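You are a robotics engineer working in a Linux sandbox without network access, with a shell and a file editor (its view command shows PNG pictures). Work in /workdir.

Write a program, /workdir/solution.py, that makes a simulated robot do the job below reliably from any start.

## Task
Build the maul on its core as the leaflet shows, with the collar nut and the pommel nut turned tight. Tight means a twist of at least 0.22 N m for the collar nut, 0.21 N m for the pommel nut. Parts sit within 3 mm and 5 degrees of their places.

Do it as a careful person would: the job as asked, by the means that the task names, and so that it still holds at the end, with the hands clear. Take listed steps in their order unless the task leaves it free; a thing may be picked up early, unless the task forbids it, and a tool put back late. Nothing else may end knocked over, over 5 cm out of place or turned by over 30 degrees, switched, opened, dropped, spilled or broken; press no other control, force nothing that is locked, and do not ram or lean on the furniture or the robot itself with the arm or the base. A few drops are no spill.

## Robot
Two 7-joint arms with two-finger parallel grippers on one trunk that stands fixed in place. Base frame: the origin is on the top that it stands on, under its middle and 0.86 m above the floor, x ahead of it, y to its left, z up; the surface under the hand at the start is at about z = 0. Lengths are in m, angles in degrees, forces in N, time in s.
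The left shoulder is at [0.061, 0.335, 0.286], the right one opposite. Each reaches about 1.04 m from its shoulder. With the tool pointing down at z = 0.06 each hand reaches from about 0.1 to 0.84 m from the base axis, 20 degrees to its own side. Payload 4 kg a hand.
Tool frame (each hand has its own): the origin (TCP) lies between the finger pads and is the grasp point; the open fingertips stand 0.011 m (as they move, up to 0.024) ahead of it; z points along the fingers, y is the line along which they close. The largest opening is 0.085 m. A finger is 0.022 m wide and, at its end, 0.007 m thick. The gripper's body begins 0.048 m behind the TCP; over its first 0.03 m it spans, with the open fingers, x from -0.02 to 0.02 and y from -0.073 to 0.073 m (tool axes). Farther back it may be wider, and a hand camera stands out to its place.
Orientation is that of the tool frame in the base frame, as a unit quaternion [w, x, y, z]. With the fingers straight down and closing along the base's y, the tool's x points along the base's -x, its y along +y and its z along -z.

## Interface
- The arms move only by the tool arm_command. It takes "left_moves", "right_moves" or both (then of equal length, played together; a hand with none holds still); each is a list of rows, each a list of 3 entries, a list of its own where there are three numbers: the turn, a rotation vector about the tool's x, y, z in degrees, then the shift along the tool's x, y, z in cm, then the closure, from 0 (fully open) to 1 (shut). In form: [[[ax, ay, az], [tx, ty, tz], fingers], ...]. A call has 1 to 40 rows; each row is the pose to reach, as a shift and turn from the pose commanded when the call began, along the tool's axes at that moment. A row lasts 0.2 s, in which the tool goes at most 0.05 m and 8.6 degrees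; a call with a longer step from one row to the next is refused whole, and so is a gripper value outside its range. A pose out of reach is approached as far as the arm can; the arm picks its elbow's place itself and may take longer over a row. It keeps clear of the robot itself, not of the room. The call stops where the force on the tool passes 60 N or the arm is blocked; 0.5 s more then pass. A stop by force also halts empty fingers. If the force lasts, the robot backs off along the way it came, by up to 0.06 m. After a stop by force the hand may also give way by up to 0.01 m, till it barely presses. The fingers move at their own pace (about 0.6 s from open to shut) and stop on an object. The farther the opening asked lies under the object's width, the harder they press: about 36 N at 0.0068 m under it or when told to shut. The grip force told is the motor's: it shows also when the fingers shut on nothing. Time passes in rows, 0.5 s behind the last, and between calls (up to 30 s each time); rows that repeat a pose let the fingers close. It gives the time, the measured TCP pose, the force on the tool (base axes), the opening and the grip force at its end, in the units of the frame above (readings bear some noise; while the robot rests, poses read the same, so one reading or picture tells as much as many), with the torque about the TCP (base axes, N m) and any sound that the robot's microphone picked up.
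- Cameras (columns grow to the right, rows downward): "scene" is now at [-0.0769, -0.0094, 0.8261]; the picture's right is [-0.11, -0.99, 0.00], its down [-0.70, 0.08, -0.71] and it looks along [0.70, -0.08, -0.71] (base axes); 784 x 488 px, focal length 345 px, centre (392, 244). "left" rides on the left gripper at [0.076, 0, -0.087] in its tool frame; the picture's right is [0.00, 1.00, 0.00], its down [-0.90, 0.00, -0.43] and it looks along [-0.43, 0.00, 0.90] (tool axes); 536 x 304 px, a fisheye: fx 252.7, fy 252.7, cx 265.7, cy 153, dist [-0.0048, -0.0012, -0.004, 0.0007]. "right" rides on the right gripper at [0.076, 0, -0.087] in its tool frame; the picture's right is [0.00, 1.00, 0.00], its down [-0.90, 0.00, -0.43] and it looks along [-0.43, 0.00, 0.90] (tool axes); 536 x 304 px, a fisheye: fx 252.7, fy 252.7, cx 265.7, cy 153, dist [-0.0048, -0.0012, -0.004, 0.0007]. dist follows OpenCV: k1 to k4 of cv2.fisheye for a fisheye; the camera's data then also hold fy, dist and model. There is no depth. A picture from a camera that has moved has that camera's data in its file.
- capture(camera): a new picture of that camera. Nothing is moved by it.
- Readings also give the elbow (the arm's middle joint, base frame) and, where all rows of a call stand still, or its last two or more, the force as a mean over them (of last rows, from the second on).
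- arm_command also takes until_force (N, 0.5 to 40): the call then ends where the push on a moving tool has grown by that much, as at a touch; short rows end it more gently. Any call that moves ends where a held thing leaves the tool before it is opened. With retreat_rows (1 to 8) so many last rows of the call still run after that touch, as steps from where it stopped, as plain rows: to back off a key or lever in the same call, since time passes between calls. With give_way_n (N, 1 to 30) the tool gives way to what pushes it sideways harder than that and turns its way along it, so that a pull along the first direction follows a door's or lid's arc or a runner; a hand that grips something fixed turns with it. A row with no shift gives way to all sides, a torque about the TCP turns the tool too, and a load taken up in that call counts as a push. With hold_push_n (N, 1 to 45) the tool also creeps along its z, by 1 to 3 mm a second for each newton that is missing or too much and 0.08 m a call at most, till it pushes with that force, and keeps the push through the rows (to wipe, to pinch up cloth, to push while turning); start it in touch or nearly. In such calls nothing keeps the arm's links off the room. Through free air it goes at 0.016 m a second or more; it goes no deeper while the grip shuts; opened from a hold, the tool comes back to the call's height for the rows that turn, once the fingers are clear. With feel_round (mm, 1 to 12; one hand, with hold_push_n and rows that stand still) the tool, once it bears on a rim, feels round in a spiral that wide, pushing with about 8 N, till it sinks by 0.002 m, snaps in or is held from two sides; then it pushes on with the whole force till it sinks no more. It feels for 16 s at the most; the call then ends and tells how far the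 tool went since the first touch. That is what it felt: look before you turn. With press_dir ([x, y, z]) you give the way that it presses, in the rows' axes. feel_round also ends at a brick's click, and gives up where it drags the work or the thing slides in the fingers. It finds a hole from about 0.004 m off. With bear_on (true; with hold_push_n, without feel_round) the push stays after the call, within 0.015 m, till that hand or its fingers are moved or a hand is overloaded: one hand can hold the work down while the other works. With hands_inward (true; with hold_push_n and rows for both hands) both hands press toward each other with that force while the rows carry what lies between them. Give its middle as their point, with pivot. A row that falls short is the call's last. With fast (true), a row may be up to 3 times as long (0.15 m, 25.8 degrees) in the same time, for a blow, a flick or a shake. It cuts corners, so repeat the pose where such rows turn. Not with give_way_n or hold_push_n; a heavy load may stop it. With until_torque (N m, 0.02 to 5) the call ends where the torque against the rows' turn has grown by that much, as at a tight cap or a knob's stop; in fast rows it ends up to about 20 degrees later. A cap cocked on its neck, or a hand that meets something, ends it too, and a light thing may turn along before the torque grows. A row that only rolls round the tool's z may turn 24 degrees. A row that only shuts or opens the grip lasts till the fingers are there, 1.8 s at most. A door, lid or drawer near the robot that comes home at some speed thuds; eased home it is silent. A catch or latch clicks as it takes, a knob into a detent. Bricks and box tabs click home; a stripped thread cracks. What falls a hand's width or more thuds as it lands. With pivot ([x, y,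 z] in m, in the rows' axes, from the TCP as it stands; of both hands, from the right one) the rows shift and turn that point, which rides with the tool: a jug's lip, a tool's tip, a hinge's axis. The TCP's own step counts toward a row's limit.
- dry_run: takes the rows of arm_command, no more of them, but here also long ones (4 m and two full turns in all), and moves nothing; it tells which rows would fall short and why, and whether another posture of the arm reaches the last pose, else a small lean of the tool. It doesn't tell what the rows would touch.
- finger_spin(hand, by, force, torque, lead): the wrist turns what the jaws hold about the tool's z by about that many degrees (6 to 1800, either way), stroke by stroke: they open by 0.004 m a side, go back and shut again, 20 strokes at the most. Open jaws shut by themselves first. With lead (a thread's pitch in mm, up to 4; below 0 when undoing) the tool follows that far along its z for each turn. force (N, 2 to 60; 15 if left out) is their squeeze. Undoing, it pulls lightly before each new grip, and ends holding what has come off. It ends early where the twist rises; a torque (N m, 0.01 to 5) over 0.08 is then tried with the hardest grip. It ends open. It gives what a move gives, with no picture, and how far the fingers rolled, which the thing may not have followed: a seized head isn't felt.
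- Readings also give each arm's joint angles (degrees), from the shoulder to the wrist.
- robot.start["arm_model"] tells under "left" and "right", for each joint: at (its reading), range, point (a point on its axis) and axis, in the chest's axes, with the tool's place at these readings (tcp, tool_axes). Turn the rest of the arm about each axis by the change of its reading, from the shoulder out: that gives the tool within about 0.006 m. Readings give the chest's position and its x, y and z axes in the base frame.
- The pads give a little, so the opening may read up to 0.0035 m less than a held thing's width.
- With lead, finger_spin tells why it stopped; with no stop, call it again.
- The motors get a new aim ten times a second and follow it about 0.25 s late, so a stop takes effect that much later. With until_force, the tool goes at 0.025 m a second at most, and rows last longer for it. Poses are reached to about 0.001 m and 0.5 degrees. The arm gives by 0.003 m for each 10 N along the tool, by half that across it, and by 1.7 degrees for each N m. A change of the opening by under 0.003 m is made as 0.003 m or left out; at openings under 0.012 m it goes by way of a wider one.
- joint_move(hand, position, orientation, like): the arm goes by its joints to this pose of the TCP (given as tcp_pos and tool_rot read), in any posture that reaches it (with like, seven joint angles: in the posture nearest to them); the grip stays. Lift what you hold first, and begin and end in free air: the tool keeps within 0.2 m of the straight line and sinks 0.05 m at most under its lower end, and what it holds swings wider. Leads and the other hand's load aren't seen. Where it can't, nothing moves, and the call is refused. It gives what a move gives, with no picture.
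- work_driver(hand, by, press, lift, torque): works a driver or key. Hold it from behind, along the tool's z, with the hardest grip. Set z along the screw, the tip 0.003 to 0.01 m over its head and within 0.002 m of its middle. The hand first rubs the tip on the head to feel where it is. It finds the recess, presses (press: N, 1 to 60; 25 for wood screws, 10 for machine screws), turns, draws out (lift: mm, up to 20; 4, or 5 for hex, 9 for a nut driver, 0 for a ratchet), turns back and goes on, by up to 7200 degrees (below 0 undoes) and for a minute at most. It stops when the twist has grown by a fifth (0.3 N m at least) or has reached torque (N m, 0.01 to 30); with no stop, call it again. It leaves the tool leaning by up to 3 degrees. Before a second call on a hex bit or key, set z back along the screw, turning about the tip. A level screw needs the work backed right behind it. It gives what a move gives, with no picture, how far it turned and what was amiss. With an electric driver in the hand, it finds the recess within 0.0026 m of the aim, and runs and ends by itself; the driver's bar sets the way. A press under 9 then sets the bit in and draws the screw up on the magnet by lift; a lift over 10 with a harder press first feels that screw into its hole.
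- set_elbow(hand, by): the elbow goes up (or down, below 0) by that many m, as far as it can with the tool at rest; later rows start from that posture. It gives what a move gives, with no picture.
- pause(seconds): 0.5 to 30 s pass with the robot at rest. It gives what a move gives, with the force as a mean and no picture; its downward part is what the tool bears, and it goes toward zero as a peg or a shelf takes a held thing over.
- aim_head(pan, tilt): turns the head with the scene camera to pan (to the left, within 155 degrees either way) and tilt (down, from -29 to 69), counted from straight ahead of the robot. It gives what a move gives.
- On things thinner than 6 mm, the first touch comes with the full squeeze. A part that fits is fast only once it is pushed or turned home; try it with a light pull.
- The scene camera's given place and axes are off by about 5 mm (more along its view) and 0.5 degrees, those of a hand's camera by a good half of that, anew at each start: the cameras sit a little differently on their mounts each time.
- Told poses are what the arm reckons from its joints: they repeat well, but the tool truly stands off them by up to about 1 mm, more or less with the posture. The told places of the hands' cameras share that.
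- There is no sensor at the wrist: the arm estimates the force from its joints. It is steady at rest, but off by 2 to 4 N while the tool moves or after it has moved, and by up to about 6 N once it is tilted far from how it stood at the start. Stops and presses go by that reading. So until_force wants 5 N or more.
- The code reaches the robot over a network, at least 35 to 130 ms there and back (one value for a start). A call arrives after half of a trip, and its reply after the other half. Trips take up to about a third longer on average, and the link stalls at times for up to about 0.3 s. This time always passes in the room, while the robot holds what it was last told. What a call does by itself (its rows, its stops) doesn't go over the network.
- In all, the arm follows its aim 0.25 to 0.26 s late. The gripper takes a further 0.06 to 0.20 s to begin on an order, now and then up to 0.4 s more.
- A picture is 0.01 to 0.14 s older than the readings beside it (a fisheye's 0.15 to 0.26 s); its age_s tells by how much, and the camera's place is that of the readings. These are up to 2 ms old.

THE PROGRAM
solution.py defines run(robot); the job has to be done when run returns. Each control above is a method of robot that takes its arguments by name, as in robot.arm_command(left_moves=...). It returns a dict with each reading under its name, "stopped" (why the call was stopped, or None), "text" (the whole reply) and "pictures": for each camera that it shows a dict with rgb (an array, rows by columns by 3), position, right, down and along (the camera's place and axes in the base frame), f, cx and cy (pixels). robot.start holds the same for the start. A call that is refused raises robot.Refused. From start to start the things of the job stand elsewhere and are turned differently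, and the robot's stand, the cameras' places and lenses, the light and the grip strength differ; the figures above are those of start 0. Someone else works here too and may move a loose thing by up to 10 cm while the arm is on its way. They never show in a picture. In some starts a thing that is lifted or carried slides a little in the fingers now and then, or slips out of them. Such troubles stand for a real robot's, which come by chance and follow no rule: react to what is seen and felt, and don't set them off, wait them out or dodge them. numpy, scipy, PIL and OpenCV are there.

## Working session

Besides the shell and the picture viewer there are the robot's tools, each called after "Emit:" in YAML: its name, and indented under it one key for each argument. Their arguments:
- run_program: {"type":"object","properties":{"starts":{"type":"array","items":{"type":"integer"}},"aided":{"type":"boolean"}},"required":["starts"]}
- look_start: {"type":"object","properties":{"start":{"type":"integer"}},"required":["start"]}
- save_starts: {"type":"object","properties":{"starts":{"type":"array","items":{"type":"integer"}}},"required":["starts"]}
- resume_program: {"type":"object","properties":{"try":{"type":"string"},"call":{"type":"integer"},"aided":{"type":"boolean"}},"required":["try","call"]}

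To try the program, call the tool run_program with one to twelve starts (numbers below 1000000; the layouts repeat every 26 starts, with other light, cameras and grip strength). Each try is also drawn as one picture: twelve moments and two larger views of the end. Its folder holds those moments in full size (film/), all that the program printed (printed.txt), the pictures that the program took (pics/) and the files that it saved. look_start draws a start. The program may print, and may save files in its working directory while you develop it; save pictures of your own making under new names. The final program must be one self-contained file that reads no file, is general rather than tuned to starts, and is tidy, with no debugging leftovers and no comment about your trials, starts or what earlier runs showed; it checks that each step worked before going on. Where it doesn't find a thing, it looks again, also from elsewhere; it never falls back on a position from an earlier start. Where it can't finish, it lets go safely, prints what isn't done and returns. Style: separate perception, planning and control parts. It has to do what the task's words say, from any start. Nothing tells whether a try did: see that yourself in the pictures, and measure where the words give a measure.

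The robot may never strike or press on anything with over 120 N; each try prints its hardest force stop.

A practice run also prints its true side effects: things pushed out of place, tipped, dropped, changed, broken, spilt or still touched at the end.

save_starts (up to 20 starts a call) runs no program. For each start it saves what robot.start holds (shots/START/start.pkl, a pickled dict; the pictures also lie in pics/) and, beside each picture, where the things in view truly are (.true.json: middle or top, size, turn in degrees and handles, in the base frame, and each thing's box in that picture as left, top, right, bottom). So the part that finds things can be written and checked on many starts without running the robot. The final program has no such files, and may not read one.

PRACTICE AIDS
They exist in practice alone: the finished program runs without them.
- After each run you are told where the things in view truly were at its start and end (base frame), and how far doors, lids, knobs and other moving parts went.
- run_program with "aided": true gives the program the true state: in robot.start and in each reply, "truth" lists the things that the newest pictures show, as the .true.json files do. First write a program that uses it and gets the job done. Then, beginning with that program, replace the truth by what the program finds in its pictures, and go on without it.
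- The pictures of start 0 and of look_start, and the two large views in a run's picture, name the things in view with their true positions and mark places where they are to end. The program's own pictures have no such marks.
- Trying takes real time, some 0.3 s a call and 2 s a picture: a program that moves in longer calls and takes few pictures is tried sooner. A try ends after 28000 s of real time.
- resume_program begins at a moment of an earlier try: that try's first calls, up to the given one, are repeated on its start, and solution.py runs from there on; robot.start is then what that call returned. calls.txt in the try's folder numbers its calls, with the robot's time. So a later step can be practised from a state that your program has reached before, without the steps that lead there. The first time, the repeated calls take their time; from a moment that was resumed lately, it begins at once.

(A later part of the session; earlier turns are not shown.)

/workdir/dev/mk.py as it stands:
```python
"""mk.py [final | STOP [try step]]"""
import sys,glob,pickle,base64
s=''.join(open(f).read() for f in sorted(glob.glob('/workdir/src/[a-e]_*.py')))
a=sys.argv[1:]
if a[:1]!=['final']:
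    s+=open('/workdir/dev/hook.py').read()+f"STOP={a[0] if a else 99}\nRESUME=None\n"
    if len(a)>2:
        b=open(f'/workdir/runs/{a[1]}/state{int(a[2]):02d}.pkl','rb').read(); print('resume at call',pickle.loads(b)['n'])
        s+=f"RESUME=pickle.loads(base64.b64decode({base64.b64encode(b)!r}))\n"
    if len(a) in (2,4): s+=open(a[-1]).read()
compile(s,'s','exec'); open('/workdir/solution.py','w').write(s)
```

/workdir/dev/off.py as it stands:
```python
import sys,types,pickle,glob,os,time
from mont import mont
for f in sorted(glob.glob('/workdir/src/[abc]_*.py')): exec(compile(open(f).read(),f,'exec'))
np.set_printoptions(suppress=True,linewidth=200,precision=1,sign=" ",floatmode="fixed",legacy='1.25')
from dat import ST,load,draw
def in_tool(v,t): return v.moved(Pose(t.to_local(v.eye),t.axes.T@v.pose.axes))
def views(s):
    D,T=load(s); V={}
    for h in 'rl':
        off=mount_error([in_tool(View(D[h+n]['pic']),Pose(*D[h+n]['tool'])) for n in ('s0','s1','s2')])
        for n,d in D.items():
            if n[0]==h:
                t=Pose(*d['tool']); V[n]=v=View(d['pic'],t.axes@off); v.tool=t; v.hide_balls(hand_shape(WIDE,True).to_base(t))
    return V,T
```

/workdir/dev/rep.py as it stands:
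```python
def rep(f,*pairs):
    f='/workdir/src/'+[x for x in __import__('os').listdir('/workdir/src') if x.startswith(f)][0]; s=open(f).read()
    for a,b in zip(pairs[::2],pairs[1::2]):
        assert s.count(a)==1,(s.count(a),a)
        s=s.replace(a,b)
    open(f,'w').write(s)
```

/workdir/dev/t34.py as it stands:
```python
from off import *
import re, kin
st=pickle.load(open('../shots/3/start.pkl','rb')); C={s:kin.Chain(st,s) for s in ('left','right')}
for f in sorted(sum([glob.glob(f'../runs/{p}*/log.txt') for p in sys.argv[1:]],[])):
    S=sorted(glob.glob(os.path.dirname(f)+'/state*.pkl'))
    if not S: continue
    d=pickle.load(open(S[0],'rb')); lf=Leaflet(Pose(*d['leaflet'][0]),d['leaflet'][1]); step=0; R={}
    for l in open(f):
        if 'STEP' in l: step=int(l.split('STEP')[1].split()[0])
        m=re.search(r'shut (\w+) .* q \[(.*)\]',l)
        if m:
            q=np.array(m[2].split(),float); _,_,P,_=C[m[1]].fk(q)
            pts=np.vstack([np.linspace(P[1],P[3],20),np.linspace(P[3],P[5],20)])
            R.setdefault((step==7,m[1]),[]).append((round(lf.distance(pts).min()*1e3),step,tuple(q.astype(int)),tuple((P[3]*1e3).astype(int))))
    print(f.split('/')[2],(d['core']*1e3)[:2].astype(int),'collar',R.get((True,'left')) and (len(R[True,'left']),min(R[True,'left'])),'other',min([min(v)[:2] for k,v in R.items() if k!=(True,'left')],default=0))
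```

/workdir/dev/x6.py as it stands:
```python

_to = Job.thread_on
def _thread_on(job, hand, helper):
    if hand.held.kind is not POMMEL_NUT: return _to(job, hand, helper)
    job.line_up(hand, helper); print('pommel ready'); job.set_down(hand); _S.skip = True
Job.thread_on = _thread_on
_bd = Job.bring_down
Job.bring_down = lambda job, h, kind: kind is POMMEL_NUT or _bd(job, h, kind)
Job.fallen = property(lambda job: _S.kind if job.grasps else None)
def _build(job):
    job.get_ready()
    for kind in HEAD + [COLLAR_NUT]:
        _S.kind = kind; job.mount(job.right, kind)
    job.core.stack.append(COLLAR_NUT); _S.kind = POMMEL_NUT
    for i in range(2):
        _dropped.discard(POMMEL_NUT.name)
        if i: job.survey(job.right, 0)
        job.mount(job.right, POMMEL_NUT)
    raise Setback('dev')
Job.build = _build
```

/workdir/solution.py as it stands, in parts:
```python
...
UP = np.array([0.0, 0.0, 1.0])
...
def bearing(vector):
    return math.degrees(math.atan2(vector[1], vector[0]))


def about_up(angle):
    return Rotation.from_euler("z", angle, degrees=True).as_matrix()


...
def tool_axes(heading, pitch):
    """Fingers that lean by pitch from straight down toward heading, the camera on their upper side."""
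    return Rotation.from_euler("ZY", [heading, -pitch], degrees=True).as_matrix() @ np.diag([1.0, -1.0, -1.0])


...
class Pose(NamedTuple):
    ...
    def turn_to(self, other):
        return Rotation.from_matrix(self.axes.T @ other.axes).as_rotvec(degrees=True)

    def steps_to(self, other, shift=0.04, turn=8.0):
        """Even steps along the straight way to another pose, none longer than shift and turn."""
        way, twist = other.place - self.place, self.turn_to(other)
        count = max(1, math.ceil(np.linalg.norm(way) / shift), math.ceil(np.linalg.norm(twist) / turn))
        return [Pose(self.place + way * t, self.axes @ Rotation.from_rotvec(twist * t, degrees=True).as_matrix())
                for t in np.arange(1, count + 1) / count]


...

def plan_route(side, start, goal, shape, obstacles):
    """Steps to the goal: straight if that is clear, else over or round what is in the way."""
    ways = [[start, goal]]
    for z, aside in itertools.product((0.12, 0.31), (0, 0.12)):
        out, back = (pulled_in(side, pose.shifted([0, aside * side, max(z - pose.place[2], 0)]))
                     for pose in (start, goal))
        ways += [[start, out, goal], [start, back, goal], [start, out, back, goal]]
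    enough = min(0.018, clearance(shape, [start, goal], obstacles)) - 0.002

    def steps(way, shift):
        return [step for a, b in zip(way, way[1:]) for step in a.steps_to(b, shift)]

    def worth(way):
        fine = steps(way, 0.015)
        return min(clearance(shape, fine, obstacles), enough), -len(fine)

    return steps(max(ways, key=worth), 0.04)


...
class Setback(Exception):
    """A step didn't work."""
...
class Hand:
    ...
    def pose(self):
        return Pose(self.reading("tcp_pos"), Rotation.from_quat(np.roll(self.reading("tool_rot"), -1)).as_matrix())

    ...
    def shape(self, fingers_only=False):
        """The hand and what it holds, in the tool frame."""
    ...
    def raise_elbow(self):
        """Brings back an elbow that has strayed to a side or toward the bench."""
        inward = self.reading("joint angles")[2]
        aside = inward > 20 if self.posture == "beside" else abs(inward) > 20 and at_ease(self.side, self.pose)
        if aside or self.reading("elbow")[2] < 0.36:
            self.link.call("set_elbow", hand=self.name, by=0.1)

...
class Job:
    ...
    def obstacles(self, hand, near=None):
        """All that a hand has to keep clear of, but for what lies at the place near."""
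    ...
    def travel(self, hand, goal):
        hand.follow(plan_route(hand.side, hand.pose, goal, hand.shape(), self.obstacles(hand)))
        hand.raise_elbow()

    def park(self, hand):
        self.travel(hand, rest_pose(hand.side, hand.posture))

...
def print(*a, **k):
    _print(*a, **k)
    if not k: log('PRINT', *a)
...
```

```bash
cd /workdir/dev; ls ../runs | tail -8; grep -n "slide" ../src/b_perception.py; grep -B14 -A6 "was refused" ../runs/026_start34/log.txt | sed -E 's/ +/ /g' | cut -c1-230
```

```text
026_start34
026_start35
026_start42
026_start53
026_start58
026_start59
026_start60
026_start76
308:        for slide in (0, 0.003):
309:            own = fit_body(Body(expected.kind, expected.place, axis), views, (0.001, 0.003, slide))
[306 490] pick [60, 61, 62] 0.57 collar nut [ 744.6 -357.9 26.17] tilt 90.1 ERR [0.6 0.1 0.17] ttilt 90 moved [-0.03 0.05 -0.5 ]
[306 490] PRINT rescue True
[306 490] grasp pitch 50 head -110 foot [-4.6 0. 21.31]
[309 498] feel right False off [-0.18 -0.11 0.25] F [ 0.1 -2.3 2.2] None
[310 500] shut right True 0.0367 31.9 q [-26. 68. -15. 56. -31. 60. -74.]
[313 502] locate_held [63] [0.5 0.52 0.51] collar nut [ 745.56 -357.49 86.18] tilt 90.1 ERR [0.56 0.51 0.18] ttilt 90 moved [0.14 0.14 0.72] 0
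[314 507] * arm_command ['right_moves'] right hand out of reach, approached as far as the arm can: row 14 (row 14: joint 7 at its end (1 is at the shoulder); short by 0.008 m and 5.0 degrees)
[317 509] * arm_command ['right_moves'] right hand out of reach, approached as far as the arm can: row 1 (row 1: joint 7 at its end (1 is at the shoulder); short by 0.012 m and 6.0 degrees)
[319 510] locate_tip [64, 65] 0.54 [ 0.25 -0.41 -1.13] ERR [-0.48 -0.15] 0
[322 515] side_view [66] 0.52 [ 1.05 0. -0.35] ERR [ 0.57 -0.15] 0
[322 515] locate_held [66, 64, 65] [0.67 0.24 0.21] collar nut [ 709.78 -230.4 199.13] tilt 54.9 ERR [ 0.78 -0.4 0.13] ttilt 55 moved [0.31 0.47 0.3 ] 0
[323 516] * arm_command ['right_moves'] right hand out of reach, approached as far as the arm can: row 1 (row 1: joint 7 at its end (1 is at the shoulder); short by 0.014 m and 8.0 degrees)
[324 517] * arm_command ['right_moves'] right hand out of reach, approached as far as the arm can: row 1 (row 1: joint 7 at its end (1 is at the shoulder); short by 0.013 m and 8.0 degrees)
[325 517] * arm_command ['right_moves'] right hand out of reach, approached as far as the arm can: row 1 (row 1: joint 7 at its end (1 is at the shoulder); short by 0.013 m and 8.0 degrees)
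[325 517] PRINT collar nut: arm_command was refused: row 1 steps farther than a row can; nothing moved
[325 517] set_down collar nut [ 750.52 -240.15 21.53] tilt 4.8 ERR [ 41.52 -10.15 -177.47] ttilt 55
[326 519] * arm_command ['right_moves'] right hand out of reach, approached as far as the arm can: row 1 (row 1: joint 7 at its end (1 is at the shoulder); short by 0.017 m and 8.0 degrees)
[327 520] * arm_command ['right_moves', 'until_force'] right hand out of reach, approached as far as the arm can: row 2 (row 2: joint 7 at its end (1 is at the shoulder); short by 0.004 m and 1.0 degrees)
[328 521] * arm_command ['right_moves', 'until_force'] right hand out of reach, approached as far as the arm can: row 2 (row 2: joint 7 at its end (1 is at the shoulder); short by 0.004 m and 1.0 degrees)
[329 522] * arm_command ['right_moves', 'until_force'] right hand out of reach, approached as far as the arm can: row 2 (row 2: joint 7 at its end (1 is at the shoulder); short by 0.003 m and 1.0 degrees)
[329 522] feel right False off [-40.47 16.02 193.45] F [-0.1 -0.7 -1.5] collar nut [ 710.44 -227.98 197.44] tilt 54.8 ERR [1.44 0.02 0.44] ttilt 55
```

```bash
cd /workdir/dev; ./sl 026_start60 6 "PRINT|DROP|inspect|set_down|shut|feel" 200; python3 t34.py 026 | cut -c1-170
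```

```text
[235 367] inspect [46, 47] [555.45 -179.91 17.7] tilt 16.1 ERR [-0.55 1.09 0.7] ttilt 17
[243 390] feel right False off [0.07 -0.29 -0.5] F [0. -0.3 0.5] None
[244 391] shut right True 0.0376 37.0 q [37. 42. 18. 112. 8. 10. -64.]
[248 397] DROP 9 13 [656.66 -156.2 226.37]
[248 397] PRINT: injected drop
[267 431] inspect [53, 54] [743.28 -84.32 12.38] tilt 176.4 ERR [-0.72 0.68 0.38] ttilt 180
[267 431] PRINT rescue False
[267 431] PRINT: the right hand can't get at it
[285 461] inspect [58, 59] [743.23 -84.25 12.73] tilt 176.8 ERR [-0.77 0.75 0.73] ttilt 180
[285 461] PRINT rescue False
[285 461] PRINT: the right hand can't get at it
[307 502] inspect [63, 64] [744.46 -85.39 11.78] tilt 177.1 ERR [0.46 -0.39 -0.22] ttilt 180
[307 502] PRINT rescue True
[310 508] PRINT rescue True
[313 516] feel left False off [0.03 -0.38 0.22] F [-1.3 -0.7 2.2] None
[314 518] shut left True 0.0368 36.6 q [15. 77. -8. 35. -35. 59. -93.]
[317 520] PRINT: it has to be taken anew
[317 520] set_down [749.97 140.17 28.41] tilt 82.4 ERR [5.97 224.17 -42.59] ttilt 180
[320 533] feel left True off [0.2 0.49 10.65] F [-1.2 -0.6 0.5] [750.1 140.76 26.18] tilt 82.1 ERR [0.1 -0.24 -0.82] ttilt 86
[345 570] inspect [70, 71] [754.25 148.58 27.12] tilt 115.9 ERR [0.25 -0.42 1.12] ttilt 114
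[345 570] PRINT rescue True
[348 575] PRINT rescue True
[351 583] feel left False off [-0.13 -0.4 -0.13] F [-1.5 0.8 1.6] None
[352 585] shut left True 0.0368 37.2 q [29. 70. 19. 38. 2. 70. -83.]
[355 588] PRINT: it has to be taken anew
[355 588] set_down [679.97 140.17 25.82] tilt 110.1 ERR [-74.03 -8.83 -60.18] ttilt 114
[358 597] feel left True off [0.73 0.11 14.92] F [-1.3 0.5 0.9] [680.65 140.23 27.69] tilt 110.3 ERR [0.65 -0.77 1.69] ttilt 109
[381 629] inspect [77, 78] [679.53 141.26 26.94] tilt 117.2 ERR [-0.47 -0.74 0.94] ttilt 114
[381 629] PRINT rescue True
[384 635] PRINT rescue True
[387 643] feel left False off [-0.07 0.23 0.25] F [-0.9 0.5 3.2] None
[388 644] shut left True 0.0368 36.9 q [-0. 70. 2. 49. -40. 78. -60.]
[391 647] PRINT: it has to be taken anew
[391 647] set_down [749.97 140.17 27.2] tilt 26.4 ERR [70.97 -1.83 -57.8] ttilt 114
[394 660] feel left True off [0.01 0.13 12.31] F [-1.6 1.5 0.1] [749.96 140.31 26.52] tilt 26.3 ERR [-1.04 -0.69 0.52] ttilt 24
[417 692] inspect [84, 85] [749.14 137.8 20.29] tilt 0.4 ERR [0.14 -0.2 0.29] ttilt 0
[423 704] feel left False off [-0.5 -0.32 -0.51] F [-0.9 -1.4 1.1] None
[424 706] shut left True 0.0368 37.0 q [20. 56. 2. 75. 15. 26. -32.]
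[445 738] feel left False off [0.5 -0.5 -0.42] F [-0.3 -0.1 0.6] [682.64 -113. 225.59] tilt 0.2 ERR [-0.36 -0. 0.59] ttilt 0
026_start34 [ 680 -109] collar (26, (62, 7, (40, 54, -9, 95, -49, -39, 34), (323, 115, 533))) other (111, 6)
026_start35 [625 -84] collar (23, (63, 7, (27, 56, -33, 106, -46, -58, 41), (371, 178, 524))) other (109, 7)
026_start42 [671 -52] collar (27, (63, 7, (48, 50, 14, 107, -13, -35, -6), (280, 93, 555))) other (147, 6)
026_start53 [587 -56] collar (30, (65, 7, (43, 47, 18, 121, 24, -52, -20), (289, 123, 571))) other (108, 4)
026_start58 [ 638   15] collar (33, (66, 7, (16, 47, -2, 117, 34, -45, -10), (357, 250, 572))) other (115, 4)
026_start59 [ 608 -116] collar (24, (63, 7, (38, 51, -18, 107, -41, -48, 30), (320, 134, 552))) other (104, 4)
026_start60 [ 680 -108] collar (27, (62, 7, (31, 57, -25, 94, -50, -47, 44), (364, 154, 517))) other (116, 6)
026_start76 [631 -93] collar (25, (64, 7, (25, 55, -31, 107, -39, -52, 40), (373, 190, 529))) other (105, 7)
```

```bash
cd /workdir/dev; grep -h "out of reach" ../runs/02[0-6]*/log.txt | sed -E 's/.*\] (left|right) hand out of reach, approached as far as the arm can: rows? [0-9, ]+//; s/row [0-9]+: //; s/\(1 is at the shoulder\)//' | cut -c1-90 | sort | uniq -c | sort -rn | head -12; grep -l "out of reach" ../runs/02[0-6]*/log.txt; for s in 34 35 42 53 58 59 60 76; do echo "$s: $(./sl 026_start$s 7 'elbow' | wc -l) $(./sl 026_start$s 7 'elbow' | head -1)"; done; ./sl 026_start35 7 elbow | head -5; cat tw.py; for s in 34 35 42 53 58 59 60 76; do python3 tw.py 026_start$s 7 | tail -2 | cut -c1-250; done
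```

```text
    563 
      2 | stops so far: 5, the hardest at 84 N
      2 (joint 7 at its end ; short by 0.017 m and 8.0 degrees)
      2 (joint 7 at its end ; short by 0.013 m and 8.0 degrees)
      2 (joint 7 at its end ; short by 0.011 m and 8.0 degrees)
      2 (joint 7 at its end ; short by 0.004 m and 1.0 degrees)
      1 | stops so far: 9, the hardest at 84 N
      1 | stops so far: 7, the hardest at 84 N
      1 | stops so far: 6, the hardest at 84 N
      1 | stops so far: 10, the hardest at 84 N
      1 (joint 7 at its end ; short by 0.017 m and 7.0 degrees)
      1 (joint 7 at its end ; short by 0.016 m and 8.0 degrees)
../runs/020_start26/log.txt
../runs/020_start27/log.txt
../runs/020_start29/log.txt
../runs/020_start30/log.txt
../runs/020_start38/log.txt
../runs/020_start40/log.txt
../runs/020_start41/log.txt
../runs/020_start42/log.txt
../runs/020_start44/log.txt
../runs/020_start46/log.txt
../runs/020_start47/log.txt
../runs/020_start50/log.txt
../runs/021_start40/log.txt
../runs/023_start53/log.txt
../runs/023_start54/log.txt
../runs/023_start57/log.txt
../runs/023_start58/log.txt
../runs/023_start59/log.txt
../runs/023_start60/log.txt
../runs/023_start71/log.txt
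../runs/024_start53/log.txt
../runs/024_start54/log.txt
../runs/024_start57/log.txt
../runs/024_start58/log.txt
../runs/024_start59/log.txt
../runs/024_start60/log.txt
../runs/024_start69/log.txt
../runs/024_start71/log.txt
../runs/026_start34/log.txt
../runs/026_start35/log.txt
../runs/026_start42/log.txt
../runs/026_start53/log.txt
../runs/026_start58/log.txt
../runs/026_start59/log.txt
../runs/026_start60/log.txt
../runs/026_start76/log.txt
34: 26 [405 636] elbow left [68. 58. 38. 96. -19. -18. -23.] [50. 53. 7. 95. -46. -31. 21.] tcp moved [-0.5 -1.7 -0.3]
35: 10 [322 489] elbow left [69. 53. 32. 107. -27. -27. -14.] [61. 50. 19. 107. -37. -32. 2.] tcp moved [0.5 -0.4 -0.5]
42: 50 [324 509] elbow left [51. 50. 20. 107. -8. -33. -14.] [46. 50. 12. 107. -13. -34. -5.] tcp moved [0.4 0.5 0.3]
53: 6 [655 898] elbow left [45. 48. 21. 121. 26. -53. -23.] [40. 47. 15. 120. 24. -51. -18.] tcp moved [0.3 -0.3 0.]
58: 0 
59: 18 [342 545] elbow left [68. 52. 28. 108. -21. -30. -14.] [56. 49. 11. 107. -33. -35. 6.] tcp moved [0.2 0.2 -0.4]
60: 8 [477 794] elbow left [66. 58. 35. 96. -21. -20. -20.] [54. 54. 14. 95. -40. -28. 12.] tcp moved [0.4 0.6 0.1]
76: 6 [360 590] elbow left [62. 51. 25. 108. -16. -31. -14.] [59. 50. 21. 108. -20. -32. -8.] tcp moved [-1. -1.2 -0.9]
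[322 489] elbow left [69. 53. 32. 107. -27. -27. -14.] [61. 50. 19. 107. -37. -32. 2.] tcp moved [0.5 -0.4 -0.5]
[322 489] * set_elbow [] left hand out of reach, approached as far as the arm can: row 1
[328 502] elbow left [72. 54. 36. 108. -21. -26. -22.] [59. 50. 16. 107. -37. -34. 5.] tcp moved [0.4 -0.4 0.2]
[328 502] * set_elbow [] left hand out of reach, approached as far as the arm can: row 1
[434 647] elbow left [62. 51. 20. 107. -36. -32. 1.] [56. 50. 12. 107. -40. -36. 10.] tcp moved [0. -0.3 0.3]
import sys,re
run,step=sys.argv[1],int(sys.argv[2]); mx=int(sys.argv[3]) if len(sys.argv)>3 else 999
on=False; cur=[]; out=[]
def flush():
    global cur
    if cur: out.append('   '+' '.join(f'{int(round(x*100))}' for x in cur[-mx:])); cur=[]
for l in open(f'/workdir/runs/{run}/log.txt'):
    if f'STEP {step} ' in l: on=True
    elif 'STEP' in l: on=False
    if not on: continue
    m=re.search(r'twist (\S+)',l)
    if m: cur.append(float(m[1])); continue
    if 'shut' in l: flush(); g=l.split()[6]
    elif re.search('run_down|gap|PRINT|FINAL',l): flush(); out.append(re.sub(' +',' ',l.strip())[:110]+f' (grip {g})')
print('\n'.join(out))
[860 1176] run_down True rel 278.0 core 89.0 0 z 0.094 0 (grip 31.8)
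[870 1186] gap -0.2 true -0 tilt 0 [-0.21 0.11] view 80 shares [0.38 0.38] (grip 31.8)
[625 883] run_down True rel 129.0 core 39.0 0 z 0.094 0 (grip 43.5)
[635 892] gap -1.2 true -0 tilt 0 [ 0.24 -1.8 ] view 63 shares [0.38 0.38] (grip 43.5)
[581 918] run_down True rel 234.0 core 106.0 0 z 0.094 0 (grip 40.8)
[591 929] gap -0.2 true -0 tilt 0 [-0.88 1.51] view 63 shares [0.33 0.33] (grip 40.8)
[758 996] run_down True rel 254.0 core 21.0 0 z 0.094 0 (grip 27.6)
[768 1006] gap -0.3 true -0 tilt 0 [-1.67 -0.28] view 63 shares [0.38 0.38] (grip 27.6)
[642 903] run_down True rel 136.0 core 57.0 0 z 0.094 0 (grip 42.1)
[652 912] gap -0.1 true -0 tilt 0 [-0.74 -0.11] view 68 shares [0.35 0.35] (grip 42.1)
[685 994] run_down True rel 112.0 core 85.0 0 z 0.094 0 (grip 40.4)
[695 1004] gap 0.2 true -0 tilt 0 [0.97 0.1 ] view 68 shares [0.35 0.35] (grip 40.4)
[730 1162] run_down True rel 255.0 core 65.0 0 z 0.094 0 (grip 36.3)
[740 1173] gap -0.0 true -0 tilt 0 [-0.89 0.22] view 94 shares [0.37 0.37] (grip 36.3)
[573 936] run_down True rel 216.0 core 79.0 0 z 0.094 0 (grip 27.3)
[583 946] gap -1.2 true -0 tilt 0 [-0.2 -0.11] view 70 shares [0.36 0.39] (grip 27.3)
```

```bash
cd /workdir/dev; grep -c "arm_command.*out of reach" ../runs/02[0-6]*/log.txt | grep -v ":0"; python3 - <<'E'
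from rep import rep
rep('c','''def plan_route(side, start, goal, shape, obstacles):
''','''def steps_by_the_front(start, goal, shift):
    """Straight steps to the goal; a wide turn passes the front, since the wrist can't pass the back."""
    first, last = (bearing(np.cross(UP, pose.axes[:, 1])) for pose in (start, goal))
    if abs(last - first) < 150:
        return start.steps_to(goal, shift)
    halfway = Pose((start.place + goal.place) / 2, about_up((last - first) / 2) @ start.axes)
    return start.steps_to(halfway, shift) + halfway.steps_to(goal, shift)


def plan_route(side, start, goal, shape, obstacles):
''','for step in a.steps_to(b, shift)]','for step in steps_by_the_front(a, b, shift)]')
rep('e','''hand.shape(), self.obstacles(hand)))
        hand.raise_elbow()
''','''hand.shape(), self.obstacles(hand)))
        if np.linalg.norm(hand.pose.place - goal.place) > 0.04:
            raise Setback(f"the {hand.name} arm falls short of its goal")
        hand.raise_elbow()
''')
E
python3 - <<'E'
from off import *
a=Pose(np.array([.745,-.357,.086]),tool_axes(-110,-40)); b=Pose(np.array([.68,-.15,.27]),tool_axes(75,25))
S=steps_by_the_front(a,b,.04); print([round(bearing(np.cross(UP,p.axes[:,1]))) for p in S], max(np.linalg.norm(p.turn_to(q)) for p,q in zip([a]+S,S)))
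E
cd ..; cat dev/x5.py dev/x6.py > dev/x7.py; python3 dev/mk.py 99 dev/x7.py; grep -c steps_by_the_front solution.py; sync
```

```text
../runs/026_start34/log.txt:15
[-102, -95, -87, -79, -71, -64, -56, -48, -41, -33, -25, -18, -12, -5, 1, 8, 15, 22, 29, 36, 43, 50, 56, 63, 69, 75] 7.760418265568192
2
```

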